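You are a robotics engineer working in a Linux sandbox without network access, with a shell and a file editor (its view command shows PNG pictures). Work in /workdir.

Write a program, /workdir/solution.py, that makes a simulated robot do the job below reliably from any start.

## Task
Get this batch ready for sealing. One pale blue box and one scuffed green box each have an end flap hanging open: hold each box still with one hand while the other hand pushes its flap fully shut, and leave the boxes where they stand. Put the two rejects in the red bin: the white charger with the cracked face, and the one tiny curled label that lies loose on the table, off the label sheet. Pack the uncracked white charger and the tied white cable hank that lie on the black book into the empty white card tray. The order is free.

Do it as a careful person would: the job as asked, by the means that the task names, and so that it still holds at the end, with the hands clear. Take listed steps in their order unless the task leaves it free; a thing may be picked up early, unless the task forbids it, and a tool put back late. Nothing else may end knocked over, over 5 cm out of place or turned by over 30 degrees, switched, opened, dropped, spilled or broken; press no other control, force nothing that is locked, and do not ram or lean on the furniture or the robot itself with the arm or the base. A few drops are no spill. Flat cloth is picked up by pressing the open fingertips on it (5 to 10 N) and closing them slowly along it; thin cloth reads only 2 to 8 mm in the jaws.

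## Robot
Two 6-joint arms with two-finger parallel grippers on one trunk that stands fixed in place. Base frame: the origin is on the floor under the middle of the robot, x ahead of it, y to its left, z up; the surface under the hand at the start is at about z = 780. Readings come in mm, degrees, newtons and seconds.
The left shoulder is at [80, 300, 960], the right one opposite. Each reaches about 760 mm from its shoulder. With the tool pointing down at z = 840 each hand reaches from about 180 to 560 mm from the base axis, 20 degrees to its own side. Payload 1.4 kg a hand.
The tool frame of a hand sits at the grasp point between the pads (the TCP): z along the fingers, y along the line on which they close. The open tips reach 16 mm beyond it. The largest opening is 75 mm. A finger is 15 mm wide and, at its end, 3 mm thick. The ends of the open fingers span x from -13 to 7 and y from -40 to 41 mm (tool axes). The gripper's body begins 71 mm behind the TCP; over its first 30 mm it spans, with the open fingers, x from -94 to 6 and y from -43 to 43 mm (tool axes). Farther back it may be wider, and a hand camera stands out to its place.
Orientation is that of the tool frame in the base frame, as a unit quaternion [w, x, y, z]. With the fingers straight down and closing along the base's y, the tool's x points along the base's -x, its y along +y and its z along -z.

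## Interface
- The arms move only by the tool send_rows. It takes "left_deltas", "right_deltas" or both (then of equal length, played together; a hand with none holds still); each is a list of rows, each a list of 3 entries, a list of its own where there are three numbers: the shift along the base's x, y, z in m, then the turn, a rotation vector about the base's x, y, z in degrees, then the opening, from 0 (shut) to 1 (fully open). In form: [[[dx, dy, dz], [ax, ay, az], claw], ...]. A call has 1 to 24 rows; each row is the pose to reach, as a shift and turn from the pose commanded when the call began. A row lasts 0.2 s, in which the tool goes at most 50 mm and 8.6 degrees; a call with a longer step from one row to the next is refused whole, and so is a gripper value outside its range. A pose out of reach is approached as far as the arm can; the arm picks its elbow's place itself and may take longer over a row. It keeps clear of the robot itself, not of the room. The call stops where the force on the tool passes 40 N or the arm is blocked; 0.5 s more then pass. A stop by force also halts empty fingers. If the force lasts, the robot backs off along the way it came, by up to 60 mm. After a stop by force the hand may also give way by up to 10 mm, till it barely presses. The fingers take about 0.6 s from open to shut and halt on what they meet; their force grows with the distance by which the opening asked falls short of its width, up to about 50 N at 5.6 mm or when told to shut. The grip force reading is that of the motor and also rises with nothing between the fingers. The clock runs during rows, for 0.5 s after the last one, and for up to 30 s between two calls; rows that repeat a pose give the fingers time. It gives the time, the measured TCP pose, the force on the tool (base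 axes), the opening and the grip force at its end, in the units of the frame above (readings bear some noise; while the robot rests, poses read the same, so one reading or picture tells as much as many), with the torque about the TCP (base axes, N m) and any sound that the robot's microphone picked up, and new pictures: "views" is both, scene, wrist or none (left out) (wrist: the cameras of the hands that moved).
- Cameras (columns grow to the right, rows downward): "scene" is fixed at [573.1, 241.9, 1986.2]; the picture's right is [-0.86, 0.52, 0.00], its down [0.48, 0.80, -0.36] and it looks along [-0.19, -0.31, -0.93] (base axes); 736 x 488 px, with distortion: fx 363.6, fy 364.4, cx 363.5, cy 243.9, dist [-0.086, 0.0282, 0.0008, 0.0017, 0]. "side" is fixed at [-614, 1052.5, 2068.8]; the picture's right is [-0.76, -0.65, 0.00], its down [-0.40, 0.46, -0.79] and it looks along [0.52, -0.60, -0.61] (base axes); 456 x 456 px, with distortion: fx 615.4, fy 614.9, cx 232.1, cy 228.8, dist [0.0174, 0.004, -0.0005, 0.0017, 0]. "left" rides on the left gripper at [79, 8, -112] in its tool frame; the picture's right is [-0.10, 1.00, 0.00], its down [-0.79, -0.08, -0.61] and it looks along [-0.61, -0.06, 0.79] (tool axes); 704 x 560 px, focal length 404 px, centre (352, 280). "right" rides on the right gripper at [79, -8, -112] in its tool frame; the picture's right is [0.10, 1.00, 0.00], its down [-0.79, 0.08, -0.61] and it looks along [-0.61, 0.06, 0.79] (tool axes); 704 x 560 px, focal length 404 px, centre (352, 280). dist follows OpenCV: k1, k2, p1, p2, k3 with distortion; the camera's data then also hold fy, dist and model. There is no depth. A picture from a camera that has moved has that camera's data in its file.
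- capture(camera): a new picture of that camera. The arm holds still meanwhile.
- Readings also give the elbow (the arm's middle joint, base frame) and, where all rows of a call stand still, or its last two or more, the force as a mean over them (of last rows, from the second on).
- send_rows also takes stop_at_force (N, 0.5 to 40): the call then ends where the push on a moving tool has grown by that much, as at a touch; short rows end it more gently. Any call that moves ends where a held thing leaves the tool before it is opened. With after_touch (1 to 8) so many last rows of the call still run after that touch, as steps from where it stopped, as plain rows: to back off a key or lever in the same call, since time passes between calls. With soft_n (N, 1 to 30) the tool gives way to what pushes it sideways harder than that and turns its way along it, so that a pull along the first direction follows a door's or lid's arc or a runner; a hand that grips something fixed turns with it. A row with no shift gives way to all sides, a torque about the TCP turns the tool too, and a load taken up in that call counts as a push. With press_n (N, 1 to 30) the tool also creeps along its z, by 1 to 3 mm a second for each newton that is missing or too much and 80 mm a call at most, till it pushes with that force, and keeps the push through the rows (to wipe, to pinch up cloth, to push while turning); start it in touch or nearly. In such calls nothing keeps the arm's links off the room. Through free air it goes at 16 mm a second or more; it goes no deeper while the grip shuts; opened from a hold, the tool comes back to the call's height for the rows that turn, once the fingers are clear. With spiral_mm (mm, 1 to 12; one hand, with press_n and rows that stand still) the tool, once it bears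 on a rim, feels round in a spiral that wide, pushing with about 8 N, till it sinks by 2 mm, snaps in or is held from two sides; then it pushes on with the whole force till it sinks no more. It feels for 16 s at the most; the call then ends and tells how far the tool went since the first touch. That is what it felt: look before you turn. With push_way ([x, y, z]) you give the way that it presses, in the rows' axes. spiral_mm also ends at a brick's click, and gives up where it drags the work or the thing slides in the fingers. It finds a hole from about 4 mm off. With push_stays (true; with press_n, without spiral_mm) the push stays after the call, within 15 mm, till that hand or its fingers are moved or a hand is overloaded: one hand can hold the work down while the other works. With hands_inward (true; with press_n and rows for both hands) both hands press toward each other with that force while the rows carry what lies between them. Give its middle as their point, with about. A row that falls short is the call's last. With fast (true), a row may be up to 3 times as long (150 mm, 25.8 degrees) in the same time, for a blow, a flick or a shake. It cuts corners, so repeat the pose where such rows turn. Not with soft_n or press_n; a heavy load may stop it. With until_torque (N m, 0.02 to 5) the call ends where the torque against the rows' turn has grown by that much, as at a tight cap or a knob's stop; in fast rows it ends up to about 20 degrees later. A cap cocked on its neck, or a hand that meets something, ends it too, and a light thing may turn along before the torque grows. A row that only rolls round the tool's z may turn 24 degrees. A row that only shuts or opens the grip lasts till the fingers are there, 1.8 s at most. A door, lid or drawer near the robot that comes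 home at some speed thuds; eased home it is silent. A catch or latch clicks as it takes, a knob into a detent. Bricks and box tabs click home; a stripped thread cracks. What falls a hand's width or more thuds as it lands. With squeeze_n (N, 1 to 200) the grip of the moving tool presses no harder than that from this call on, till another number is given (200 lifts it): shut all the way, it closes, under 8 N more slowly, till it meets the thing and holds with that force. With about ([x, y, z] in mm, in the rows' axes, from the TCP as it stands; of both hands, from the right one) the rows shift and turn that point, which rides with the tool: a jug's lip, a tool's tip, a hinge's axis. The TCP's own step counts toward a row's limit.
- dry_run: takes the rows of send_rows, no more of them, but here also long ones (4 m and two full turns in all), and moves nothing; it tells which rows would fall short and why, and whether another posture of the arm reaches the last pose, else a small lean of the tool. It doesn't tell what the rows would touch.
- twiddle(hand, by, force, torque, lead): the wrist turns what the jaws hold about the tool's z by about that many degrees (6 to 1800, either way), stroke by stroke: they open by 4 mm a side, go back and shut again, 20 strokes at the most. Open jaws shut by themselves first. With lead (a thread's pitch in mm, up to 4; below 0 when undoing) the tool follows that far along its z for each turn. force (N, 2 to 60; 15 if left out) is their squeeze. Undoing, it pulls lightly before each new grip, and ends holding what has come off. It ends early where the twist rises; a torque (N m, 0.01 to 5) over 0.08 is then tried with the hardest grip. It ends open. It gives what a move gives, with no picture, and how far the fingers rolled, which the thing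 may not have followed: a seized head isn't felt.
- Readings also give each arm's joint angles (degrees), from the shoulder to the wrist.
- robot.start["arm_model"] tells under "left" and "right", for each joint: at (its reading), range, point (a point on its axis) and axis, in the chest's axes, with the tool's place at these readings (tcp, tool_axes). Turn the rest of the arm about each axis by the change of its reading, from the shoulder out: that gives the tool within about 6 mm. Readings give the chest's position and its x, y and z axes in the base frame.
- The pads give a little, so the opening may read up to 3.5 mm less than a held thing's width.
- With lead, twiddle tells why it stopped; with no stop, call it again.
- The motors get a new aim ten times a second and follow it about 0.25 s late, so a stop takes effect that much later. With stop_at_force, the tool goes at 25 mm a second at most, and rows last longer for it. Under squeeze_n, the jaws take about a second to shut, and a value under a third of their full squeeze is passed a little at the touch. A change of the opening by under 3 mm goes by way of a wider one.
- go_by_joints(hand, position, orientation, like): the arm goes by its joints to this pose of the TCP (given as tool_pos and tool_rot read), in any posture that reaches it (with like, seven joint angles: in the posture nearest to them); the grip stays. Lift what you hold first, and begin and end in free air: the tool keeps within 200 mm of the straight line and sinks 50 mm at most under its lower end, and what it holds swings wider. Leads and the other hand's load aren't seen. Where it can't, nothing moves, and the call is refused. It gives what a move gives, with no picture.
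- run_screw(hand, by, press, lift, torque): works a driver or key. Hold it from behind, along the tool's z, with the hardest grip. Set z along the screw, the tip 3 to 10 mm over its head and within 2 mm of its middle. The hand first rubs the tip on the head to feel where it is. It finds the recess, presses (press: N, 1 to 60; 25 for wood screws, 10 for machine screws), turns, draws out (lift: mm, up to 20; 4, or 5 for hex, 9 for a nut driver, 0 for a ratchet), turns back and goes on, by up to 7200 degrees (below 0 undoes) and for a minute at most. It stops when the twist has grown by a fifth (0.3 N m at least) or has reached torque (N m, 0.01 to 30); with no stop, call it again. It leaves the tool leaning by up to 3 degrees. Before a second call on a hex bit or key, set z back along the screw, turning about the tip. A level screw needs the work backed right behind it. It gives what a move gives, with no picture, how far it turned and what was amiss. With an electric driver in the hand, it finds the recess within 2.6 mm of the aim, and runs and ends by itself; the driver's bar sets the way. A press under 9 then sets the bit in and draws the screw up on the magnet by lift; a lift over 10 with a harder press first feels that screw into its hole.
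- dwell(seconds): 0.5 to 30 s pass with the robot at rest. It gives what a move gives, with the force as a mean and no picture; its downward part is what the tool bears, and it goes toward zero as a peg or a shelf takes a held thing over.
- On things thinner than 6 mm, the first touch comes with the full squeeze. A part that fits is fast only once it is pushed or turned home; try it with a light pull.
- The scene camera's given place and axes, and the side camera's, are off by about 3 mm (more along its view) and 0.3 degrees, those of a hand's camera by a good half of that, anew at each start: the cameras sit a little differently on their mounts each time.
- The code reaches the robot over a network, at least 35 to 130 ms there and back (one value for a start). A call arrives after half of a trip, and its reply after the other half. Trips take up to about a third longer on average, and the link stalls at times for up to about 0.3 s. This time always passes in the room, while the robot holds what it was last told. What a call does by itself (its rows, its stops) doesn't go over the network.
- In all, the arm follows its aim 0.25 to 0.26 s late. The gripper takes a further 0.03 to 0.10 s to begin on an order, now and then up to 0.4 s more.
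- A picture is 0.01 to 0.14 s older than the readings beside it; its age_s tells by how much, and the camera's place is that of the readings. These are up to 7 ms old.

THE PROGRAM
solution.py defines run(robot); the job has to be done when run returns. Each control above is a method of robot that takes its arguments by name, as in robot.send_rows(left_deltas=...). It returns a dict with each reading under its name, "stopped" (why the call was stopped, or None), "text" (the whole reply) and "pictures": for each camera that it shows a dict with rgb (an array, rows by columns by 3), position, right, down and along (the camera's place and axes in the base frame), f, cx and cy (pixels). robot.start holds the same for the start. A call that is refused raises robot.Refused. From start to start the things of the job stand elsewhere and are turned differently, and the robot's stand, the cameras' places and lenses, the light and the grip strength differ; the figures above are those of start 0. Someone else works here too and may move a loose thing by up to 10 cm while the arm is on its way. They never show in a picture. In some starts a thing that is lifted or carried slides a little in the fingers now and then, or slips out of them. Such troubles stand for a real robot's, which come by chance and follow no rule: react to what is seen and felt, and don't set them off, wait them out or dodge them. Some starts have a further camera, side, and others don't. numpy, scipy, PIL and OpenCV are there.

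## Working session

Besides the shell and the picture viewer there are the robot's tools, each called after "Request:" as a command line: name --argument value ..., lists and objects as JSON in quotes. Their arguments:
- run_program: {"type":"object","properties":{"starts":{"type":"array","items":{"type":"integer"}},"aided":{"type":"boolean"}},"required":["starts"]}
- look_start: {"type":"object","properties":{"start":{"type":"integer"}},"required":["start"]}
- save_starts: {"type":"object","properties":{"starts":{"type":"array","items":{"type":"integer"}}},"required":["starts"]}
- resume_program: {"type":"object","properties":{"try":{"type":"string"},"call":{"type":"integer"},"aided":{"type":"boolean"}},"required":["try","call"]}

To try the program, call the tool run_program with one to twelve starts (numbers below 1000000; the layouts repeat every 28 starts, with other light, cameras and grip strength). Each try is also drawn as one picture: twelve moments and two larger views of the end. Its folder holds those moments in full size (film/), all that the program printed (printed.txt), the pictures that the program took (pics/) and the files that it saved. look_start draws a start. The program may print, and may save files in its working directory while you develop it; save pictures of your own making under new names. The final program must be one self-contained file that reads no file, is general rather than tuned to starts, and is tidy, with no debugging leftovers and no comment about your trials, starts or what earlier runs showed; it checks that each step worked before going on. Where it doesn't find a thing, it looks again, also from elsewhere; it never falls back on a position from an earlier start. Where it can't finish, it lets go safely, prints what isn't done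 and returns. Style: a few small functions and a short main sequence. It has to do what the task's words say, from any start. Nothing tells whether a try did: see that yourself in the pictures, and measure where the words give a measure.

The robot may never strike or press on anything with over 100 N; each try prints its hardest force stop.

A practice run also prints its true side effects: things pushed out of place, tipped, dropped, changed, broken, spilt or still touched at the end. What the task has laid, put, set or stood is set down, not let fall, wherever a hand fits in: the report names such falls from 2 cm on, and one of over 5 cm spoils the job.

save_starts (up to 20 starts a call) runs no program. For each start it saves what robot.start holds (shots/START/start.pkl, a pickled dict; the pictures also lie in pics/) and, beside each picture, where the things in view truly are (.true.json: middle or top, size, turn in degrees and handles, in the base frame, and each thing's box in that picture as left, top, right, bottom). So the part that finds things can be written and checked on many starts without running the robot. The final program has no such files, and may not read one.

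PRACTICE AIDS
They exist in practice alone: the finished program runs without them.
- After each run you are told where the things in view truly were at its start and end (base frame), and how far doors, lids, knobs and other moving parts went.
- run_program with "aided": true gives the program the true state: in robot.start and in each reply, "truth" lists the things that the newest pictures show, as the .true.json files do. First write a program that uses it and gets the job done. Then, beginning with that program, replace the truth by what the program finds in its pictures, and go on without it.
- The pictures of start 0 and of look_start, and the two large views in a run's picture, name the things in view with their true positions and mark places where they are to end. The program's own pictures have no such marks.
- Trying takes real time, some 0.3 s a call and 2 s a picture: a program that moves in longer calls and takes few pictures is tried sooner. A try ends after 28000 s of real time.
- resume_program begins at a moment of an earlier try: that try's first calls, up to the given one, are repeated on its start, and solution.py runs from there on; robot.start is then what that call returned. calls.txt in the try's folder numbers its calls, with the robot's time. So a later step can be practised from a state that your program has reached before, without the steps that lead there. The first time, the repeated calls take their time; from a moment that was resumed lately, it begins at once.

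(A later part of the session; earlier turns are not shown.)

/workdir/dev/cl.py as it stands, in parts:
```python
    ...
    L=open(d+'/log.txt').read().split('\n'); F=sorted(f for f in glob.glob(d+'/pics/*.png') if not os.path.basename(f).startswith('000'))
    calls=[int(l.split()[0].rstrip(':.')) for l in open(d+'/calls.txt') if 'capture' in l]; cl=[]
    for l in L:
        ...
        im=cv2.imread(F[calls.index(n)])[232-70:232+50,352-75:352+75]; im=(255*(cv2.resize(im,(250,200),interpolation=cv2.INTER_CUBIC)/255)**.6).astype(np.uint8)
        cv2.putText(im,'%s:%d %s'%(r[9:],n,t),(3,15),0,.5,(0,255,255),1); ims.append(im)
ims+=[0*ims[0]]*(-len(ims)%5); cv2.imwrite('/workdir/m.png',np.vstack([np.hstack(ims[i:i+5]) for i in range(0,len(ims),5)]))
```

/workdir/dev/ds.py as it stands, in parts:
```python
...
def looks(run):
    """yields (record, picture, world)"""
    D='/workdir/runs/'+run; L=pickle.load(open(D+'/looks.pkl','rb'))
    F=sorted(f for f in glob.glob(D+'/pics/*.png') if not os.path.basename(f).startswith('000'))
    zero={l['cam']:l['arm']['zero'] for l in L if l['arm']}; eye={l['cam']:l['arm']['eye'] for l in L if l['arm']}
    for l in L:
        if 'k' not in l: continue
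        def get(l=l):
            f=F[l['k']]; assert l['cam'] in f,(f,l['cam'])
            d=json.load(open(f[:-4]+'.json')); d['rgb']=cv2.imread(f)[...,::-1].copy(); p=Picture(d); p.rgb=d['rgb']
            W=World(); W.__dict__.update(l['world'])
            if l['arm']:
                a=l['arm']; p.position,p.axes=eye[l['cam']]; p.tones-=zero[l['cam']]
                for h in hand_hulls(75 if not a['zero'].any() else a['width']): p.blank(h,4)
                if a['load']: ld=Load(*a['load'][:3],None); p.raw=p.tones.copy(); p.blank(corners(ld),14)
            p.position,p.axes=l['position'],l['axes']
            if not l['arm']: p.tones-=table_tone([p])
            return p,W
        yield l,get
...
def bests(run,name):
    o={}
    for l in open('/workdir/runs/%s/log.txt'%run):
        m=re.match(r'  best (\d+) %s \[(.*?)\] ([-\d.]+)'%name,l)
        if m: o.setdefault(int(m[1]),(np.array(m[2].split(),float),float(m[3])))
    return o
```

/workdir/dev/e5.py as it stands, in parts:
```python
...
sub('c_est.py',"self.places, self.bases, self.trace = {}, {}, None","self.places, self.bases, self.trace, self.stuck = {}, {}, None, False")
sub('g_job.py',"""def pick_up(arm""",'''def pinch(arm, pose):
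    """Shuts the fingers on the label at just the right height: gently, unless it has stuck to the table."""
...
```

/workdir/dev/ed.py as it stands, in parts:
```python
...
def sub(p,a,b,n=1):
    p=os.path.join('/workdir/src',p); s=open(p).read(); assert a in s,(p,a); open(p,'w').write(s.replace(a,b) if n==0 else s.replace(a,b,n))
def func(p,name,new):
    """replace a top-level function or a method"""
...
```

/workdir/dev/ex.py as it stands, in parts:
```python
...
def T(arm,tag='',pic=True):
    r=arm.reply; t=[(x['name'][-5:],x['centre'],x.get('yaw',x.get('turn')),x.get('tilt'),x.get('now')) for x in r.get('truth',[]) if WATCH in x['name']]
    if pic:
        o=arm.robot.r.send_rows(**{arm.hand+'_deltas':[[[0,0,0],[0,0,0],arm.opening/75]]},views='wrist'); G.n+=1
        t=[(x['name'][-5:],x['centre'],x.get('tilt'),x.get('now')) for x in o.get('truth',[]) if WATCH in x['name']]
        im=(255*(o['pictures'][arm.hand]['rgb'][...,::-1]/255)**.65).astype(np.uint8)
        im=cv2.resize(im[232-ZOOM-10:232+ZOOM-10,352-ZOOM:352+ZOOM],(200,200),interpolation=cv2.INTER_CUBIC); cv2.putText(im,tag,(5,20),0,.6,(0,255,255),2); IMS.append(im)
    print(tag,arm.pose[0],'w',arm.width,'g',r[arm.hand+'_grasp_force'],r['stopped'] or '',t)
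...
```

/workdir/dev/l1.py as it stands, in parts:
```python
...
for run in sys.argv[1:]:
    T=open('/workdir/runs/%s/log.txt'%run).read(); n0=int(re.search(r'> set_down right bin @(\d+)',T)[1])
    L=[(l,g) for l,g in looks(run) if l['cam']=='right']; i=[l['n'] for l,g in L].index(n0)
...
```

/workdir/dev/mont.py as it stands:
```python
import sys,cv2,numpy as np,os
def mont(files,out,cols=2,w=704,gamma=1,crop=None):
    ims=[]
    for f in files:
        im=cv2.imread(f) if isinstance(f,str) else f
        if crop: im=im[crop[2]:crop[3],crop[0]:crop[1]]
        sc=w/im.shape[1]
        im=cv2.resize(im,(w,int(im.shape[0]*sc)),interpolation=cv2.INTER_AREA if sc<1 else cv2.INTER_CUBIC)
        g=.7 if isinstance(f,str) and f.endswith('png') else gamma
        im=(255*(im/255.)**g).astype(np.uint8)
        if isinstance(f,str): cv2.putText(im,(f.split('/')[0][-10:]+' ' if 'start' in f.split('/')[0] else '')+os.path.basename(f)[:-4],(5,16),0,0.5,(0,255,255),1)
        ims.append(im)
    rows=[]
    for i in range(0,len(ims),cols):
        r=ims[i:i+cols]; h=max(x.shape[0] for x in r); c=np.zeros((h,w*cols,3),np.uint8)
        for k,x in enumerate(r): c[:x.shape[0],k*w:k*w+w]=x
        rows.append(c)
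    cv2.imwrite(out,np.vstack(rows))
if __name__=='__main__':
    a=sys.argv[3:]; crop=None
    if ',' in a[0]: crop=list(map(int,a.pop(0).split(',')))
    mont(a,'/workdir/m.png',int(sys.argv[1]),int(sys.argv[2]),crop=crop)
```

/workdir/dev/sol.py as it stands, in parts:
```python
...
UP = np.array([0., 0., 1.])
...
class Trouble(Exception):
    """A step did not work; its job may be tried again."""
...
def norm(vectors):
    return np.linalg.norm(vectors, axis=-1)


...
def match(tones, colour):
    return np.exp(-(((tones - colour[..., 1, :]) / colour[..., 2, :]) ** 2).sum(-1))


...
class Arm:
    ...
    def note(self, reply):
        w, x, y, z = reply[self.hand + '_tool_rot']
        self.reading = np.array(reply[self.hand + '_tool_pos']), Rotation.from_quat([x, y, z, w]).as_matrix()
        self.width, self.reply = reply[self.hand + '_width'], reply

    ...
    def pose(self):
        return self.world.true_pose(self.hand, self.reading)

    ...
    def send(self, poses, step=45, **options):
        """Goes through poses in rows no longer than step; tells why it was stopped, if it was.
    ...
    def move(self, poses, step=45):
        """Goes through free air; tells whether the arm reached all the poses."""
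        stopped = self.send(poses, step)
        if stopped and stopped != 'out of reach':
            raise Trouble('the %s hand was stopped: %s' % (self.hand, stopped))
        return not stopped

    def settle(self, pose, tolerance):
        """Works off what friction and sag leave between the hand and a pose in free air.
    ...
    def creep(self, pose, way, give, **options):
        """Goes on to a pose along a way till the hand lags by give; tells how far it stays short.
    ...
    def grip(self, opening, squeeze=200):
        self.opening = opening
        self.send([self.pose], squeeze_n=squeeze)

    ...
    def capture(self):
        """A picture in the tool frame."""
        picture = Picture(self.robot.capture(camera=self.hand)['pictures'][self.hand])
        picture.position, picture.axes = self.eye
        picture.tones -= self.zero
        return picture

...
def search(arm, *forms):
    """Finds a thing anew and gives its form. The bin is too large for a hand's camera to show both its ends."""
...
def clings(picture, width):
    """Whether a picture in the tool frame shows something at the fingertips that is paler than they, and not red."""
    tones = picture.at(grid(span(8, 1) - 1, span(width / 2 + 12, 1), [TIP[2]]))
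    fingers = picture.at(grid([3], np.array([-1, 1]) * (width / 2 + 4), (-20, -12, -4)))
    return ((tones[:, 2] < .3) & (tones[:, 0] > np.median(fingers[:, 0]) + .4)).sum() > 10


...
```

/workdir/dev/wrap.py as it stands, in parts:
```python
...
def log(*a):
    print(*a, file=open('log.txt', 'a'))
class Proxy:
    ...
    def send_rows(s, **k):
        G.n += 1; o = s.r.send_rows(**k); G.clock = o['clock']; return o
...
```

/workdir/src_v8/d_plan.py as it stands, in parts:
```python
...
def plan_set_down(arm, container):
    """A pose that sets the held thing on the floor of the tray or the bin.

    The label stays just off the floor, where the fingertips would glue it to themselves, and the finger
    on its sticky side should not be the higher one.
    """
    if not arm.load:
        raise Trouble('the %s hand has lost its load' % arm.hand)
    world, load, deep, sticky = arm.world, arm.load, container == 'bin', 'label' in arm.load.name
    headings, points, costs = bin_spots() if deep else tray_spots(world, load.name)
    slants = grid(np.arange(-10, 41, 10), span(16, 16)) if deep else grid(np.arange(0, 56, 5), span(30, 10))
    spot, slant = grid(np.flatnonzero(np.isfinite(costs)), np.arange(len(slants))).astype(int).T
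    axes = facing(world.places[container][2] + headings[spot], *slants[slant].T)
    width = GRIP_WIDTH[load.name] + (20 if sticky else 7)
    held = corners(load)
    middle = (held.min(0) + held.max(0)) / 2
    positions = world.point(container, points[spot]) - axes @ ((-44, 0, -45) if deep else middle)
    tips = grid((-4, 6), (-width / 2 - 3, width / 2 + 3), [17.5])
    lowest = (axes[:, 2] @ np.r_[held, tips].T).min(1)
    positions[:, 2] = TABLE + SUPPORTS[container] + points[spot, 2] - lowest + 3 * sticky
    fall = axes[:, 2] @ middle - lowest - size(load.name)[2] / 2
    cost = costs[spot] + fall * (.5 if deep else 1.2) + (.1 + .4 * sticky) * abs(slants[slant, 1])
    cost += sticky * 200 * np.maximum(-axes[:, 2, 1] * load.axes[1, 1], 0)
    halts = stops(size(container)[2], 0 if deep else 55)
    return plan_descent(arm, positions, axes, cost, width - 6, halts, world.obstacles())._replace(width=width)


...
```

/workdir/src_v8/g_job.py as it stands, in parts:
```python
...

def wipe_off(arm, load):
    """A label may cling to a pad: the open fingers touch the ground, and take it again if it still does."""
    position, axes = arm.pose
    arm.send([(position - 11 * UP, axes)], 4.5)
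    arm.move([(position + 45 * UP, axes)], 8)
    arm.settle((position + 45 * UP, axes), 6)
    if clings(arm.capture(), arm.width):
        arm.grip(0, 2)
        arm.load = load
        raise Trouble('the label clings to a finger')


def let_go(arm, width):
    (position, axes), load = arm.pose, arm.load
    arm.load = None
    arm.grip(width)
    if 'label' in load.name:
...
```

```bash
cd /workdir/dev; cat > jaw.py <<'E'
"""python3 jaw.py run ... : the label in the jaws: after pick-up, over the bin twice, cling check"""
import sys
from ds import *
rows=[]
for r in sys.argv[1:]:
    d='/workdir/runs/'+r
    L=open(d+'/log.txt').read().split('\n'); F=sorted(f for f in glob.glob(d+'/pics/*.png') if not os.path.basename(f).startswith('000'))
    calls=[int(l.split()[0].rstrip(':.')) for l in open(d+'/calls.txt') if 'capture' in l]; cl=[]; sd=None
    for l in L:
        m=re.match(r' +(\d+) ',l)
        if m: last=int(m[1])
        if l.startswith('> set_down') and not cl: sd=int(l.split('@')[1])
        if l.startswith('  =clings'): cl.append((last+1,l.split()[1][0]))
    if not cl: continue
    ns=[n for n in calls if sd<=n<=cl[0][0]]; ns=[ns[0],ns[-2],ns[-1]]; ims=[]
    for n in ns:
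        im=cv2.imread(F[calls.index(n)])[232-45:232+35,352-45:352+45]; im=(255*(cv2.resize(im,(135,120),interpolation=cv2.INTER_CUBIC)/255)**.6).astype(np.uint8)
        cv2.putText(im,'%s:%d %s'%(r[9:],n,cl[0][1]),(3,15),0,.45,(0,255,255),1); ims.append(im)
    rows.append(np.hstack(ims))
rows+=[0*rows[0]]*(-len(rows)%3); cv2.imwrite('/workdir/m.png',np.vstack([np.hstack(rows[i:i+3]) for i in range(0,len(rows),3)]))
E
python3 jaw.py $(ls ../runs | grep -E '^05[2457]_')
```

```text
(no output)
```

View /workdir/m.png

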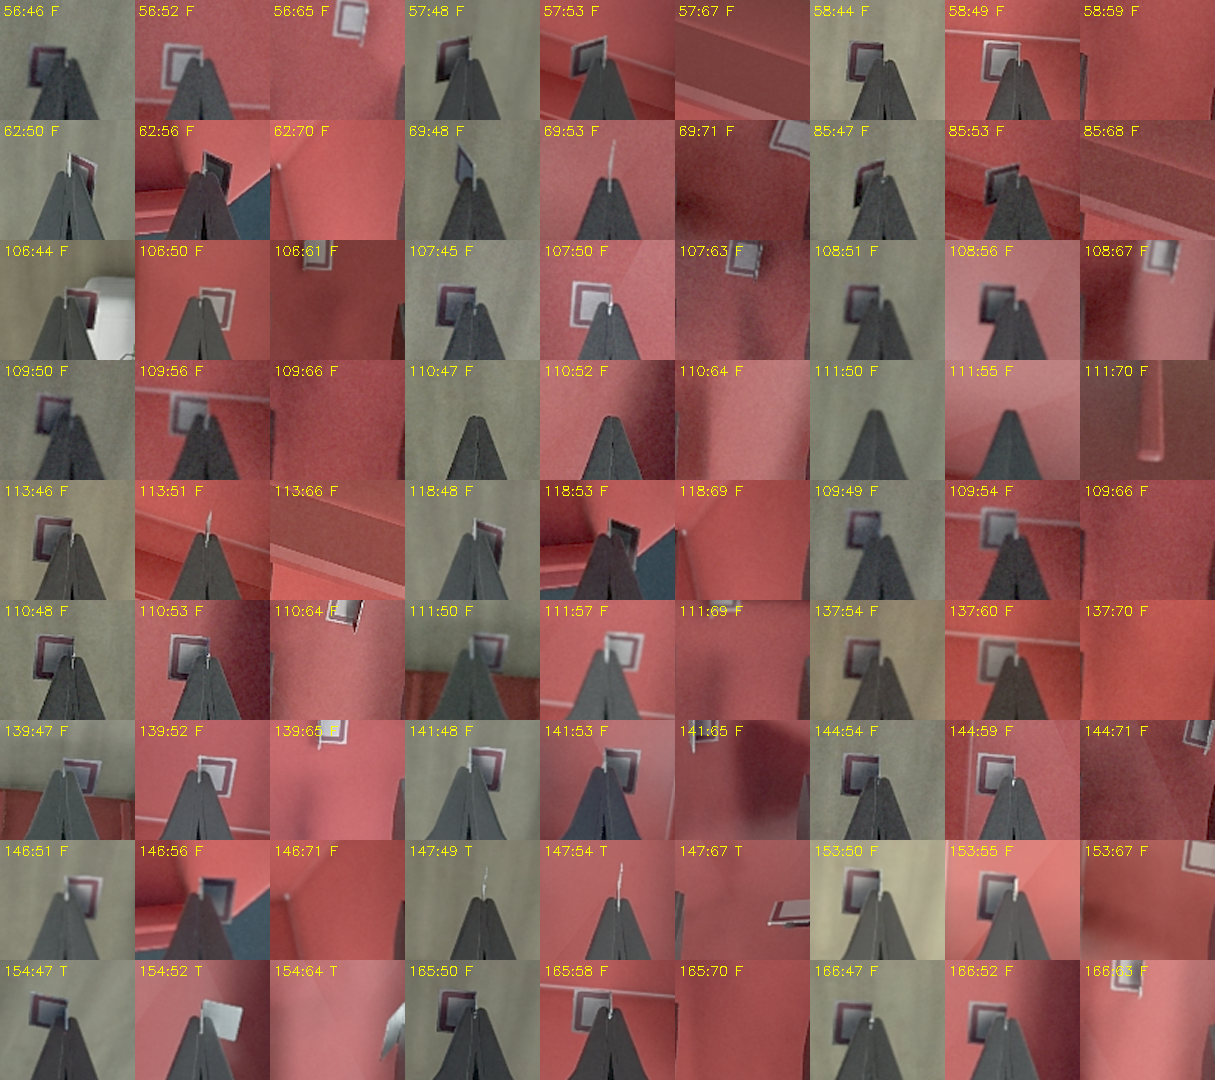

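```bash
cd /workdir/dev; cat > b.py <<'E'
def body(robot, left, right, world):
    arm = right; p, R = arm.pose
    p = np.r_[p[:2], 814]
    T(arm, 'start')
    arm.move([(p, R)], 6); arm.settle((p, R), 2); T(arm, 'at')
    arm.grip(32); T(arm, 'open')
    robot.r.dwell(seconds=2); T(arm, 'wait')
    arm.move([(p + 45 * UP, R)], 8); arm.settle((p + 45 * UP, R), 6); T(arm, 'up')
    print(clings(arm.capture(), arm.width))
E
python3 ex.py 057_start154 59 b.py
```

```text
(no output)
```

Request:
resume_program --try "057_start154" --call 59 --aided true

```text
start 154: the program ran to its end; ended at 186 s after 12 calls; force stops 0; side effects: label stray is still touched; label stray end is still touched; picture: runs/063_start154/film.png
truly, at the start (base frame, mm): unsealed speaker box middle [570.0, -110.0, 811.0], turned -90.0 degrees; flap of the unsealed speaker box middle [479.0, -110.0, 801.0], turned to 51.4 degrees (shut 0.0, open 70.0); scuffed charger box middle [420.0, 60.0, 799.0], turned 0.0 degrees; flap of the scuffed charger box middle [420.0, -28.0, 802.0], turned to 47.6 degrees (shut 0.0, open 70.0); cracked wall charger middle [526.0, -216.0, 793.0], turned -162.0 degrees; reject bin top [483.0, -430.0, 784.0], turned 161.0 degrees; curled stray label middle [480.0, -250.0, 780.0], turned -90.0 degrees; wall charger middle [514.0, 407.0, 806.0], turned -127.0 degrees; card tray inside top [600.0, 33.0, 782.0], turned -121.0 degrees; tied cable hank middle [587.0, 324.0, 801.0], turned 116.0 degrees; rear flap of the scuffed charger box middle [420.0, 134.0, 796.0], turned to 0.0 degrees (shut 0.0, open 70.0); tally book middle [550.0, 370.0, 786.0], turned 0.0 degrees; curled stray label end middle [474.0, -250.0, 784.0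], turned to -64.0 degrees (shut 0.0, open 90.0); reject bin middle [483.0, -430.0, 842.0], turned 161.0 degrees; card tray middle [600.0, 33.0, 793.0], turned -121.0 degrees; flap of the sealed speaker box marked f middle [708.0, -331.0, 874.0], turned to -0.0 degrees (shut 0.0, open 70.0)
truly, at the end (base frame, mm): unsealed speaker box middle [570.0, -110.0, 811.0], turned -90.0 degrees; flap of the unsealed speaker box middle [479.0, -110.0, 801.0], turned to 51.4 degrees (shut 0.0, open 70.0); scuffed charger box middle [420.0, 60.0, 799.0], turned 0.0 degrees; flap of the scuffed charger box middle [420.0, -28.0, 802.0], turned to 47.6 degrees (shut 0.0, open 70.0); cracked wall charger middle [526.0, -216.0, 793.0], turned -162.0 degrees; reject bin top [483.0, -430.0, 784.0], turned 161.0 degrees; curled stray label middle [461.0, -449.0, 844.0], turned -114.0 degrees; wall charger middle [514.0, 407.0, 806.0], turned -127.0 degrees; card tray inside top [600.0, 33.0, 782.0], turned -121.0 degrees; tied cable hank middle [587.0, 324.0, 801.0], turned 116.0 degrees; curled stray label end middle [467.0, -451.0, 849.0], turned to 62.3 degrees (shut 0.0, open 90.0); reject bin middle [483.0, -430.0, 842.0], turned 161.0 degrees; flap of the loosely sealed speaker box middle [707.0, -422.0, 874.0], turned to -0.0 degrees (shut 0.0, open 70.0); flap of the sealed speaker box marked e middle [708.0, -416.0, 812.0], turned to 0.0 degrees (shut 0.0, open 70.0); flap of the sealed speaker box marked f middle [708.0, -331.0, 874.0], turned to -0.0 degrees (shut 0.0, open 70.0); seal label middle [707.0, -329.0, 837.0], turned 97.0 degrees
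truly, parts that move: flap of the unsealed speaker box turns from 0 (shut) to 70 (open) degrees: 51.4 at the start, 51.4 to 51.4 on the way, 51.4 at the end; flap of the scuffed charger box turns from 0 (shut) to 70 (open) degrees: 47.6 at the start, 47.6 to 47.6 on the way, 47.6 at the end; rear flap of the scuffed charger box turns from 0 (shut) to 70 (open) degrees: 0 at the start, 0 to 0 on the way, 0 at the end; curled stray label end turns from 0 (shut) to 90 (open) degrees: -64 at the start, -64 to 98.2 on the way, 62.3 at the end; flap of the sealed speaker box marked f turns from 0 (shut) to 70 (open) degrees: -0 at the start, -0 to -0 on the way, -0 at the end; flap of the sealed speaker box marked e turns from 0 (shut) to 70 (open) degrees: 0 at the start, 0 to 0 on the way, 0 at the end; flap of the loosely sealed speaker box turns from 0 (shut) to 70 (open) degrees: -0 at the start, -0 to -0 on the way, -0 at the end; flap of the sealed speaker box marked d turns from 0 (shut) to 70 (open) degrees: 0 at the start, 0 to 0 on the way, 0 at the end
start [ 480.3 -449.2  806.6] w 0.0 g 43.3  [('label', [474.0, -455.0, 794.0], 144, None), ('l end', [479.0, -454.0, 797.0], None, 98.2)]
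at [ 479.1 -449.6  813.4] w 0.0 g 42.3  [('label', [473.0, -454.0, 799.0], 147, None), ('l end', [478.0, -453.0, 803.0], None, 95.4)]
open [ 479.4 -449.   813.4] w 32.0 g 0.1  [('label', [458.0, -449.0, 798.0], 164, None), ('l end', [464.0, -451.0, 803.0], None, 62.6)]
wait [ 479.4 -449.   813.4] w 32.0 g 0.1  [('label', [459.0, -449.0, 798.0], 162, None)]
up [ 482.6 -450.5  859. ] w 32.0 g 0.1  [('label', [461.0, -449.0, 844.0], 169, None), ('l end', [467.0, -451.0, 849.0], None, 62.3)]
True
```

```bash
cd /workdir/dev; python3 ex.py 057_start147 61 b.py
```

```text
(no output)
```

Request:
resume_program --try "057_start147" --call 61 --aided true

```text
start 147: the program ran to its end; ended at 190 s after 11 calls; force stops 0; side effects: none; picture: runs/064_start147/film.png
truly, at the start (base frame, mm): unsealed speaker box middle [520.0, -160.0, 811.0], turned -90.0 degrees; flap of the unsealed speaker box middle [429.0, -160.0, 801.0], turned to 51.4 degrees (shut 0.0, open 70.0); scuffed charger box middle [370.0, 10.0, 799.0], turned 0.0 degrees; flap of the scuffed charger box middle [370.0, -78.0, 802.0], turned to 47.6 degrees (shut 0.0, open 70.0); cracked wall charger middle [521.0, -322.0, 793.0], turned -5.0 degrees; reject bin top [452.0, -576.0, 784.0], turned 146.0 degrees; curled stray label middle [430.0, -300.0, 780.0], turned -90.0 degrees; wall charger middle [486.0, 349.0, 806.0], turned 170.0 degrees; card tray inside top [577.0, 113.0, 782.0], turned -94.0 degrees; tied cable hank middle [518.0, 254.0, 801.0], turned -89.0 degrees; tally book middle [500.0, 320.0, 786.0], turned 0.0 degrees; pocket speaker middle [526.0, -160.0, 805.0], turned -90.0 degrees; rear flap of the scuffed charger box middle [370.0, 84.0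, 796.0], turned to 0.0 degrees (shut 0.0, open 70.0); flap of the sealed charger box marked c middle [652.0, -271.0, 832.0], turned to 0.0 degrees (shut 0.0, open 70.0); seal label middle [646.0, -269.0, 811.0], turned 97.0 degrees; seal label middle [648.0, -258.0, 820.0], turned -83.0 degrees
truly, at the end (base frame, mm): unsealed speaker box middle [520.0, -160.0, 811.0], turned -90.0 degrees; flap of the unsealed speaker box middle [429.0, -160.0, 801.0], turned to 51.4 degrees (shut 0.0, open 70.0); scuffed charger box middle [370.0, 10.0, 799.0], turned 0.0 degrees; flap of the scuffed charger box middle [370.0, -78.0, 802.0], turned to 47.6 degrees (shut 0.0, open 70.0); cracked wall charger middle [521.0, -322.0, 793.0], turned -5.0 degrees; reject bin top [452.0, -576.0, 784.0], turned 146.0 degrees; curled stray label middle [434.0, -601.0, 785.0], turned -116.0 degrees; wall charger middle [486.0, 349.0, 806.0], turned 170.0 degrees; card tray inside top [577.0, 113.0, 782.0], turned -94.0 degrees; tied cable hank middle [518.0, 254.0, 801.0], turned -89.0 degrees; reject bin middle [452.0, -576.0, 842.0], turned 146.0 degrees; curled stray label end middle [442.0, -605.0, 784.0], turned to 5.6 degrees (shut 0.0, open 90.0); flap of the loosely sealed speaker box middle [657.0, -472.0, 874.0], turned to -0.0 degrees (shut 0.0, open 70.0); flap of the sealed speaker box marked e middle [658.0, -466.0, 812.0], turned to 0.0 degrees (shut 0.0, open 70.0); seal end of the sealed speaker box marked f middle [661.0, -382.0, 903.0], turned to 90.0 degrees (shut 0.0, open 90.0); loosely sealed speaker box middle [722.0, -466.0, 872.0], turned -85.0 degrees
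truly, parts that move: flap of the unsealed speaker box turns from 0 (shut) to 70 (open) degrees: 51.4 at the start, 51.4 to 51.4 on the way, 51.4 at the end; flap of the scuffed charger box turns from 0 (shut) to 70 (open) degrees: 47.6 at the start, 47.6 to 47.6 on the way, 47.6 at the end; rear flap of the scuffed charger box turns from 0 (shut) to 70 (open) degrees: 0 at the start, 0 to 0 on the way, 0 at the end; flap of the sealed charger box marked c turns from 0 (shut) to 70 (open) degrees: 0 at the start, 0 to 0 on the way, 0 at the end; seal end of the sealed charger box marked b turns from 0 (shut) to 90 (open) degrees: 90.3 at the start, 90.3 to 90.3 on the way, 90.3 at the end; seal end of the sealed speaker box marked f turns from 0 (shut) to 90 (open) degrees: 90 at the start, 90 to 90 on the way, 90 at the end; end of the label in the first column of the first  turns from 0 (shut) to 90 (open) degrees: -0 at the start, -0 to -0 on the way, -0 at the end; end of the label in the first column of the second turns from 0 (shut) to 90 (open) degrees: 0 at the start, 0 to 0 on the way, 0 at the end
start [ 445.  -592.9  838.1] w 0.0 g 55.1  []
at [ 445.1 -592.7  814.6] w 0.0 g 54.7  []
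open [ 444.2 -592.8  812.3] w 31.9 g 0.0  [('label', [434.0, -601.0, 785.0], 175, None), ('l end', [442.0, -605.0, 784.0], None, 5.6)]
wait [ 444.2 -592.8  812.3] w 31.9 g 0.0  [('label', [434.0, -601.0, 785.0], 175, None), ('l end', [442.0, -605.0, 784.0], None, 5.6)]
up [ 445.9 -594.   860.8] w 31.9 g 0.1  [('label', [434.0, -601.0, 785.0], 175, None), ('l end', [442.0, -605.0, 784.0], None, 5.6)]
False
```

```bash
cd /workdir/dev; grep -n "BIN\|'bin'" ../src/a_geo.py | head; python3 - <<'E'
import re
s=open('/workdir/src/d_plan.py').read()
for n in ('bin_spots','stops'):
    m=re.search(r'^def %s\(.*?(?=^def |\Z)'%n,s,re.S|re.M); print(m.group(0))
E
cat > b.py <<'E'
def body(robot, left, right, world):
    arm = right; p, R = arm.pose
    p = np.r_[p[:2], 814]
    arm.move([(p, R)], 6); arm.settle((p, R), 2)
    arm.grip(32); T(arm, 'open')
    def rows(rs, **k):
        arm.note(robot.r.send_rows(right_deltas=[[(np.array(d)/1000).tolist(), list(map(float, a)), w/75] for d, a, w in rs], **k))
    Z = (0, 0, 0); z = R[:, 2]
    rows([(Z, 20 * z * s, 32) for s in (.5, -.5, .5, -.5, .5, -.5, 0, 0)], fast=True); T(arm, 'twist')
    rows([((0, 0, h), Z, 32) for h in (40, 0, 40, 0, 40, 0, 0)], fast=True); T(arm, 'shake')
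    arm.settle((p, R), 2)
    rows([(Z, Z, w) for w in (4, 4, 4, 50, 50, 50, 4, 4, 4, 50, 50, 50, 32, 32)]); T(arm, 'flap')
    arm.grip(0); T(arm, 'full')
    arm.grip(32); T(arm, 'open')
    arm.grip(0); T(arm, 'full')
    arm.grip(32); T(arm, 'open')
E
python3 ex.py 057_start154 59 b.py
```

```text
116:BIN_WALLS = [block(72, (-114, 110), (0, 4)), block(74, (104, 114), (0, 125)), block(72, (-114, -110), (0, 65)),
127:    'bin': [block(73, 115, (0, 125), RED)._replace(dip=60)],
148:SUPPORTS = {'book': 13, 'tray': 2, 'bin': 4}
156:    'bin': [wall._replace(half=wall.half + (3, 3, 0)) for wall in BIN_WALLS[1:]],
def bin_spots():
    """Headings in the bin's axes, points for the gripper's middle, and what each costs."""
    quarter, skew, x, y, drop = grid((0, 90, 180, 270), span(20, 10), span(10, 10), span(60, 15), (0, 14, 34)).T
    return quarter + skew, np.c_[x, y, drop], .1 * abs(skew) + .1 * abs(x) + .03 * abs(y) + 2 * drop



def stops(top, rim=0):
    """The stops on the way down past a top or a rim: each one's height over the goal, and how far
    it is drawn back toward the wrist. Drawn back, the camera sees the near side of a wide rim."""
    heights = np.r_[max(95, top + 40), top + 15, np.linspace(top + 3, 0, 3 + int(top / 50))]
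    backs = np.maximum(heights - max(42, top - 40), 0)
    backs[:2] += rim
    heights[1:3] += rim / 3
    return list(zip(heights, backs))
```

Request:
resume_program --try "057_start154" --call 59 --aided true

```text
start 154: the program ran to its end; ended at 200 s after 22 calls; force stops 0; side effects: none; picture: runs/065_start154/film.png
truly, at the start (base frame, mm): unsealed speaker box middle [570.0, -110.0, 811.0], turned -90.0 degrees; flap of the unsealed speaker box middle [479.0, -110.0, 801.0], turned to 51.4 degrees (shut 0.0, open 70.0); scuffed charger box middle [420.0, 60.0, 799.0], turned 0.0 degrees; flap of the scuffed charger box middle [420.0, -28.0, 802.0], turned to 47.6 degrees (shut 0.0, open 70.0); cracked wall charger middle [526.0, -216.0, 793.0], turned -162.0 degrees; reject bin top [483.0, -430.0, 784.0], turned 161.0 degrees; curled stray label middle [480.0, -250.0, 780.0], turned -90.0 degrees; wall charger middle [514.0, 407.0, 806.0], turned -127.0 degrees; card tray inside top [600.0, 33.0, 782.0], turned -121.0 degrees; tied cable hank middle [587.0, 324.0, 801.0], turned 116.0 degrees; rear flap of the scuffed charger box middle [420.0, 134.0, 796.0], turned to 0.0 degrees (shut 0.0, open 70.0); tally book middle [550.0, 370.0, 786.0], turned 0.0 degrees; curled stray label end middle [474.0, -250.0, 784.0], turned to -64.0 degrees (shut 0.0, open 90.0); reject bin middle [483.0, -430.0, 842.0], turned 161.0 degrees; card tray middle [600.0, 33.0, 793.0], turned -121.0 degrees; flap of the sealed speaker box marked f middle [708.0, -331.0, 874.0], turned to -0.0 degrees (shut 0.0, open 70.0)
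truly, at the end (base frame, mm): unsealed speaker box middle [570.0, -110.0, 811.0], turned -90.0 degrees; flap of the unsealed speaker box middle [479.0, -110.0, 801.0], turned to 51.4 degrees (shut 0.0, open 70.0); scuffed charger box middle [420.0, 60.0, 799.0], turned 0.0 degrees; flap of the scuffed charger box middle [420.0, -28.0, 802.0], turned to 47.6 degrees (shut 0.0, open 70.0); cracked wall charger middle [526.0, -216.0, 793.0], turned -162.0 degrees; reject bin top [483.0, -430.0, 784.0], turned 161.0 degrees; curled stray label middle [480.0, -457.0, 789.0], turned -114.0 degrees; wall charger middle [514.0, 407.0, 806.0], turned -127.0 degrees; card tray inside top [600.0, 33.0, 782.0], turned -121.0 degrees; tied cable hank middle [587.0, 324.0, 801.0], turned 116.0 degrees; reject bin middle [483.0, -430.0, 842.0], turned 161.0 degrees; curled stray label end middle [485.0, -459.0, 784.0], turned to 82.1 degrees (shut 0.0, open 90.0); flap of the sealed speaker box marked e middle [708.0, -416.0, 812.0], turned to 0.0 degrees (shut 0.0, open 70.0); flap of the loosely sealed speaker box middle [707.0, -422.0, 874.0], turned to -0.0 degrees (shut 0.0, open 70.0); flap of the sealed speaker box marked d middle [709.0, -330.0, 812.0], turned to 0.0 degrees (shut 0.0, open 70.0); flap of the sealed speaker box marked f middle [708.0, -331.0, 874.0], turned to -0.0 degrees (shut 0.0, open 70.0)
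truly, parts that move: flap of the unsealed speaker box turns from 0 (shut) to 70 (open) degrees: 51.4 at the start, 51.4 to 51.4 on the way, 51.4 at the end; flap of the scuffed charger box turns from 0 (shut) to 70 (open) degrees: 47.6 at the start, 47.6 to 47.6 on the way, 47.6 at the end; rear flap of the scuffed charger box turns from 0 (shut) to 70 (open) degrees: 0 at the start, 0 to 0 on the way, 0 at the end; curled stray label end turns from 0 (shut) to 90 (open) degrees: -64 at the start, -64 to 96.7 on the way, 82.1 at the end; flap of the sealed speaker box marked f turns from 0 (shut) to 70 (open) degrees: -0 at the start, -0 to -0 on the way, -0 at the end; flap of the sealed speaker box marked e turns from 0 (shut) to 70 (open) degrees: 0 at the start, 0 to 0 on the way, 0 at the end; flap of the loosely sealed speaker box turns from 0 (shut) to 70 (open) degrees: -0 at the start, -0 to -0 on the way, -0 at the end; flap of the sealed speaker box marked d turns from 0 (shut) to 70 (open) degrees: 0 at the start, 0 to 0 on the way, 0 at the end
open [ 480.2 -449.9  815.7] w 32.0 g 0.1  [('label', [480.0, -457.0, 789.0], 98, None), ('l end', [485.0, -459.0, 784.0], None, 82.1)]
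twist [ 481.3 -451.   821.4] w 32.0 g 0.0  [('label', [480.0, -457.0, 789.0], 98, None), ('l end', [485.0, -459.0, 784.0], None, 82.1)]
shake [ 485.2 -450.4  826.1] w 32.0 g 0.0  [('label', [480.0, -457.0, 789.0], 98, None), ('l end', [485.0, -459.0, 784.0], None, 82.1)]
flap [ 478.6 -448.9  812.3] w 31.7 g 0.2  [('label', [480.0, -457.0, 789.0], 98, None), ('l end', [485.0, -459.0, 784.0], None, 82.1)]
full [ 478.6 -448.9  812.3] w 0.0 g 42.8  [('label', [480.0, -457.0, 789.0], 98, None), ('l end', [485.0, -459.0, 784.0], None, 82.1)]
open [ 479.  -448.9  812.6] w 32.0 g 0.1  [('label', [480.0, -457.0, 789.0], 98, None), ('l end', [485.0, -459.0, 784.0], None, 82.1)]
full [ 479.  -448.9  812.6] w 0.0 g 42.7  [('label', [480.0, -457.0, 789.0], 98, None), ('l end', [485.0, -459.0, 784.0], None, 82.1)]
open [ 479.  -448.9  812.6] w 32.0 g 0.0  [('label', [480.0, -457.0, 789.0], 98, None), ('l end', [485.0, -459.0, 784.0], None, 82.1)]
```

```bash
cd /workdir/dev; python3 - <<'E'
s=open('b.py').read()
s=s.replace("    arm.move([(p, R)], 6); arm.settle((p, R), 2)\n","    T(arm, 'start')\n    arm.move([(p, R)], 6); arm.settle((p, R), 2); T(arm, 'at')\n",1)
open('b.py','w').write(s)
E
python3 ex.py 057_start154 59 b.py
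```

```text
(no output)
```

Request:
resume_program --try "057_start154" --call 59 --aided true

```text
start 154: the program ran to its end; ended at 200 s after 23 calls; force stops 0; side effects: label stray is still touched; label stray end is still touched; picture: runs/066_start154/film.png
truly, at the start (base frame, mm): unsealed speaker box middle [570.0, -110.0, 811.0], turned -90.0 degrees; flap of the unsealed speaker box middle [479.0, -110.0, 801.0], turned to 51.4 degrees (shut 0.0, open 70.0); scuffed charger box middle [420.0, 60.0, 799.0], turned 0.0 degrees; flap of the scuffed charger box middle [420.0, -28.0, 802.0], turned to 47.6 degrees (shut 0.0, open 70.0); cracked wall charger middle [526.0, -216.0, 793.0], turned -162.0 degrees; reject bin top [483.0, -430.0, 784.0], turned 161.0 degrees; curled stray label middle [480.0, -250.0, 780.0], turned -90.0 degrees; wall charger middle [514.0, 407.0, 806.0], turned -127.0 degrees; card tray inside top [600.0, 33.0, 782.0], turned -121.0 degrees; tied cable hank middle [587.0, 324.0, 801.0], turned 116.0 degrees; rear flap of the scuffed charger box middle [420.0, 134.0, 796.0], turned to 0.0 degrees (shut 0.0, open 70.0); tally book middle [550.0, 370.0, 786.0], turned 0.0 degrees; curled stray label end middle [474.0, -250.0, 784.0], turned to -64.0 degrees (shut 0.0, open 90.0); reject bin middle [483.0, -430.0, 842.0], turned 161.0 degrees; card tray middle [600.0, 33.0, 793.0], turned -121.0 degrees; flap of the sealed speaker box marked f middle [708.0, -331.0, 874.0], turned to -0.0 degrees (shut 0.0, open 70.0)
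truly, at the end (base frame, mm): unsealed speaker box middle [570.0, -110.0, 811.0], turned -90.0 degrees; flap of the unsealed speaker box middle [479.0, -110.0, 801.0], turned to 51.4 degrees (shut 0.0, open 70.0); scuffed charger box middle [420.0, 60.0, 799.0], turned 0.0 degrees; flap of the scuffed charger box middle [420.0, -28.0, 802.0], turned to 47.6 degrees (shut 0.0, open 70.0); cracked wall charger middle [526.0, -216.0, 793.0], turned -162.0 degrees; reject bin top [483.0, -430.0, 784.0], turned 161.0 degrees; curled stray label middle [459.0, -450.0, 798.0], turned -110.0 degrees; wall charger middle [514.0, 407.0, 806.0], turned -127.0 degrees; card tray inside top [600.0, 33.0, 782.0], turned -121.0 degrees; tied cable hank middle [587.0, 324.0, 801.0], turned 116.0 degrees; reject bin middle [483.0, -430.0, 842.0], turned 161.0 degrees; curled stray label end middle [464.0, -450.0, 802.0], turned to 86.0 degrees (shut 0.0, open 90.0); flap of the sealed speaker box marked e middle [708.0, -416.0, 812.0], turned to 0.0 degrees (shut 0.0, open 70.0); flap of the loosely sealed speaker box middle [707.0, -422.0, 874.0], turned to -0.0 degrees (shut 0.0, open 70.0); flap of the sealed speaker box marked d middle [709.0, -330.0, 812.0], turned to 0.0 degrees (shut 0.0, open 70.0); flap of the sealed speaker box marked f middle [708.0, -331.0, 874.0], turned to -0.0 degrees (shut 0.0, open 70.0)
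truly, parts that move: flap of the unsealed speaker box turns from 0 (shut) to 70 (open) degrees: 51.4 at the start, 51.4 to 51.4 on the way, 51.4 at the end; flap of the scuffed charger box turns from 0 (shut) to 70 (open) degrees: 47.6 at the start, 47.6 to 47.6 on the way, 47.6 at the end; rear flap of the scuffed charger box turns from 0 (shut) to 70 (open) degrees: 0 at the start, 0 to 0 on the way, 0 at the end; curled stray label end turns from 0 (shut) to 90 (open) degrees: -64 at the start, -64 to 98.2 on the way, 86 at the end; flap of the sealed speaker box marked f turns from 0 (shut) to 70 (open) degrees: -0 at the start, -0 to -0 on the way, -0 at the end; flap of the sealed speaker box marked e turns from 0 (shut) to 70 (open) degrees: 0 at the start, 0 to 0 on the way, 0 at the end; flap of the loosely sealed speaker box turns from 0 (shut) to 70 (open) degrees: -0 at the start, -0 to -0 on the way, -0 at the end; flap of the sealed speaker box marked d turns from 0 (shut) to 70 (open) degrees: 0 at the start, 0 to 0 on the way, 0 at the end
start [ 480.3 -449.2  806.6] w 0.0 g 43.3  [('label', [474.0, -455.0, 794.0], 144, None), ('l end', [479.0, -454.0, 797.0], None, 98.2)]
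at [ 479.6 -448.9  813. ] w 0.0 g 42.2  [('label', [473.0, -454.0, 799.0], 142, None)]
open [ 480.9 -449.9  814.2] w 32.0 g 0.0  [('label', [459.0, -450.0, 799.0], 143, None), ('l end', [466.0, -449.0, 803.0], None, 63.8)]
twist [ 481.  -449.4  818.6] w 32.0 g 0.0  [('label', [462.0, -449.0, 802.0], 134, None), ('l end', [467.0, -451.0, 808.0], None, 63.7)]
shake [ 486.5 -449.5  826.7] w 32.0 g 0.0  [('label', [469.0, -450.0, 810.0], 138, None), ('l end', [472.0, -452.0, 817.0], None, 63.3)]
flap [ 480.4 -449.2  812.4] w 31.7 g 0.1  [('label', [464.0, -449.0, 796.0], 139, None), ('l end', [465.0, -452.0, 803.0], None, 61.0)]
full [ 480.3 -449.5  812.4] w 0.0 g 51.0  [('label', [474.0, -456.0, 796.0], 143, None), ('l end', [479.0, -455.0, 803.0], None, 58.0)]
open [ 480.1 -449.2  812.3] w 32.0 g 0.1  [('label', [459.0, -450.0, 798.0], 161, None), ('l end', [465.0, -451.0, 802.0], None, 65.1)]
full [ 480.1 -449.   812.3] w 0.0 g 50.8  [('label', [474.0, -456.0, 797.0], 146, None), ('l end', [479.0, -455.0, 802.0], None, 66.7)]
open [ 480.6 -449.6  812.2] w 32.0 g 0.1  [('label', [459.0, -450.0, 798.0], 155, None), ('l end', [464.0, -450.0, 802.0], None, 86.0)]
```

```bash
cd /workdir/dev; cat > b.py <<'E'
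def body(robot, left, right, world):
    arm = right; p, R = arm.pose
    p = np.r_[p[:2], 814]
    T(arm, 'start')
    arm.move([(p, R)], 6); arm.settle((p, R), 2); T(arm, 'at')
    arm.grip(32); T(arm, 'open')
    def flat(v): return v * (1, 1, 0) / norm(v[:2])
    X, Y = flat(R[:, 0]), flat(R[:, 1])
    def back(tag):
        arm.move([(arm.pose[0] + 14 * UP, R)], 6); arm.settle((p, R), 3); T(arm, tag)
    for way, tag in ((X, '+x'), (-X, '-x'), (Y, '+y'), (-Y, '-y')):
        arm.settle((p - 10 * way - 9 * UP, R), 2)
        arm.send([(p + 20 * way - 16 * UP, R)], 4); T(arm, 'drag' + tag)
        back('up')
    arm.settle((p - 12 * UP, R), 2); arm.grip(0); T(arm, 'shutlow'); arm.grip(32); back('up')
E
python3 ex.py 057_start154 59 b.py
```

```text
(no output)
```

Request:
resume_program --try "057_start154" --call 59 --aided true

```text
start 154: the program ran to its end; ended at 226 s after 54 calls; force stops 0; side effects: none; picture: runs/067_start154/film.png
truly, at the start (base frame, mm): unsealed speaker box middle [570.0, -110.0, 811.0], turned -90.0 degrees; flap of the unsealed speaker box middle [479.0, -110.0, 801.0], turned to 51.4 degrees (shut 0.0, open 70.0); scuffed charger box middle [420.0, 60.0, 799.0], turned 0.0 degrees; flap of the scuffed charger box middle [420.0, -28.0, 802.0], turned to 47.6 degrees (shut 0.0, open 70.0); cracked wall charger middle [526.0, -216.0, 793.0], turned -162.0 degrees; reject bin top [483.0, -430.0, 784.0], turned 161.0 degrees; curled stray label middle [480.0, -250.0, 780.0], turned -90.0 degrees; wall charger middle [514.0, 407.0, 806.0], turned -127.0 degrees; card tray inside top [600.0, 33.0, 782.0], turned -121.0 degrees; tied cable hank middle [587.0, 324.0, 801.0], turned 116.0 degrees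; rear flap of the scuffed charger box middle [420.0, 134.0, 796.0], turned to 0.0 degrees (shut 0.0, open 70.0); tally book middle [550.0, 370.0, 786.0], turned 0.0 degrees; curled stray label end middle [474.0, -250.0, 784.0], turned to -64.0 degrees (shut 0.0, open 90.0); reject bin middle [483.0, -430.0, 842.0], turned 161.0 degrees; card tray middle [600.0, 33.0, 793.0], turned -121.0 degrees; flap of the sealed speaker box marked f middle [708.0, -331.0, 874.0], turned to -0.0 degrees (shut 0.0, open 70.0)
truly, at the end (base frame, mm): unsealed speaker box middle [570.0, -110.0, 811.0], turned -90.0 degrees; flap of the unsealed speaker box middle [479.0, -110.0, 801.0], turned to 51.4 degrees (shut 0.0, open 70.0); scuffed charger box middle [420.0, 60.0, 799.0], turned 0.0 degrees; flap of the scuffed charger box middle [420.0, -28.0, 802.0], turned to 47.6 degrees (shut 0.0, open 70.0); cracked wall charger middle [526.0, -216.0, 793.0], turned -162.0 degrees; reject bin top [482.0, -430.0, 784.0], turned 160.0 degrees; curled stray label middle [476.0, -453.0, 784.0], turned -130.0 degrees; wall charger middle [514.0, 407.0, 806.0], turned -127.0 degrees; card tray inside top [600.0, 33.0, 782.0], turned -121.0 degrees; tied cable hank middle [587.0, 324.0, 801.0], turned 116.0 degrees; reject bin middle [482.0, -430.0, 842.0], turned 160.0 degrees; curled stray label end middle [480.0, -457.0, 789.0], turned to 76.7 degrees (shut 0.0, open 90.0); flap of the sealed speaker box marked e middle [708.0, -416.0, 812.0], turned to 0.0 degrees (shut 0.0, open 70.0); flap of the loosely sealed speaker box middle [707.0, -422.0, 874.0], turned to -0.0 degrees (shut 0.0, open 70.0); flap of the sealed speaker box marked d middle [709.0, -330.0, 812.0], turned to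 0.0 degrees (shut 0.0, open 70.0); flap of the sealed speaker box marked f middle [708.0, -331.0, 874.0], turned to -0.0 degrees (shut 0.0, open 70.0)
truly, parts that move: flap of the unsealed speaker box turns from 0 (shut) to 70 (open) degrees: 51.4 at the start, 51.4 to 51.4 on the way, 51.4 at the end; flap of the scuffed charger box turns from 0 (shut) to 70 (open) degrees: 47.6 at the start, 47.6 to 47.6 on the way, 47.6 at the end; rear flap of the scuffed charger box turns from 0 (shut) to 70 (open) degrees: 0 at the start, 0 to 0 on the way, 0 at the end; curled stray label end turns from 0 (shut) to 90 (open) degrees: -64 at the start, -64 to 98.2 on the way, 76.7 at the end; flap of the sealed speaker box marked f turns from 0 (shut) to 70 (open) degrees: -0 at the start, -0 to -0 on the way, -0 at the end; flap of the sealed speaker box marked e turns from 0 (shut) to 70 (open) degrees: 0 at the start, 0 to 0 on the way, 0 at the end; flap of the loosely sealed speaker box turns from 0 (shut) to 70 (open) degrees: -0 at the start, -0 to -0 on the way, -0 at the end; flap of the sealed speaker box marked d turns from 0 (shut) to 70 (open) degrees: 0 at the start, 0 to 0 on the way, 0 at the end
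start [ 480.3 -449.2  806.6] w 0.0 g 43.3  [('label', [474.0, -455.0, 794.0], 144, None), ('l end', [479.0, -454.0, 797.0], None, 98.2)]
at [ 479.6 -448.9  813. ] w 0.0 g 42.2  [('label', [473.0, -454.0, 799.0], 142, None)]
open [ 480.9 -449.9  814.2] w 32.0 g 0.0  [('label', [459.0, -450.0, 799.0], 143, None), ('l end', [466.0, -449.0, 803.0], None, 63.8)]
drag+x [ 478.6 -461.5  799.9] w 32.0 g 0.1  [('label', [458.0, -460.0, 786.0], 165, None), ('l end', [464.0, -461.0, 790.0], None, 64.4)]
up [ 481.9 -449.8  815.3] w 32.0 g 0.0  [('label', [460.0, -451.0, 801.0], 166, None), ('l end', [467.0, -452.0, 805.0], None, 64.5)]
drag-x [ 485.7 -432.6  800.1] w 32.0 g 0.0  [('label', [464.0, -434.0, 786.0], 166, None), ('l end', [471.0, -435.0, 790.0], None, 64.5)]
up [ 479.3 -448.6  813.5] w 32.0 g 0.0  [('label', [458.0, -448.0, 799.0], 166, None), ('l end', [464.0, -449.0, 803.0], None, 64.4)]
drag+y [ 477.1 -448.9  801. ] w 32.0 g 0.0  [('label', [457.0, -451.0, 786.0], 166, None), ('l end', [464.0, -452.0, 790.0], None, 64.4)]
up [ 479.3 -449.6  815.7] w 32.0 g 0.1  [('label', [458.0, -450.0, 802.0], 166, None), ('l end', [465.0, -451.0, 806.0], None, 64.4)]
drag-y [ 501.8 -453.1  805.7] w 32.0 g 0.1  [('label', [481.0, -453.0, 792.0], 166, None), ('l end', [488.0, -454.0, 795.0], None, 64.3)]
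up [ 480.7 -449.   814.4] w 32.0 g 0.1  [('label', [459.0, -449.0, 800.0], 165, None), ('l end', [465.0, -450.0, 803.0], None, 64.3)]
shutlow [ 480.4 -449.7  802.2] w 0.0 g 51.6  [('label', [474.0, -455.0, 788.0], 164, None), ('l end', [479.0, -455.0, 793.0], None, 83.0)]
up [ 480.6 -448.1  813.9] w 32.0 g 0.1  [('label', [476.0, -453.0, 784.0], 180, None), ('l end', [480.0, -457.0, 789.0], None, 76.7)]
```

```bash
cd /workdir/dev; python3 - <<'E'
from ed import *
func('g_job.py','wipe_off','''def wipe_off(arm, load):
    """A label may cling to a fingertip: the jaws shut and open again just over the ground till it is off."""
    (position, axes), width = arm.pose, arm.opening
    over = position + 40 * UP, axes
    for _ in range(6):
        arm.move([over], 8)
        arm.settle(over, 6)
        if not clings(arm.capture(), arm.width):
            return
        arm.creep((position - (DROP + 1) * UP, axes), -UP, 16)
        arm.grip(0)
        arm.grip(width)
    arm.grip(0)
    arm.load = load
    raise Trouble('the label clings to a finger')
''')
sub('d_plan.py','- lowest + 3 * sticky','- lowest + DROP * sticky')
sub('d_plan.py','''    The label stays just off the floor, where the fingertips would glue it to themselves, and the finger
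    on its sticky side should not be the higher one.''','''    The label stays just off the floor, even if it hangs straight down: the floor would fold it round
    a fingertip. The finger on its sticky side should not be the higher one.''')
E
grep -n "^HOVER\|^TIP\|^PAD\|^HANGING" ../src/*.py; grep -n "clings\|wipe_off" wrap.py
```

```text
../src/a_geo.py:138:HANGING = 50.
../src/a_geo.py:211:TIP = np.array([2., 0., 16.])
../src/d_plan.py:7:PAD = np.array([-1., 0., 6.])
../src/d_plan.py:8:HOVER, HOLDING_FORCE = 8, 11
76:        if name in ('mount_shift', 'lies_there', 'shows_shut', 'lower', 'in_place', 'clings'): log('  =' + name, o)
79:for n_ in TRACED if 'TRACED' in globals() else ('mount_shift', 'survey', 'search', 'pick_up', 'set_down', 'shut_flap', 'put_back', 'hold_down', 'push_home', 'clings', 'lies_there', 'shows_shut', 'lower', 'in_place', 'plan_route', 'plan_grasp', 'plan_set_down', 'plan_push', 'plan_hold'): traced(n_)
```

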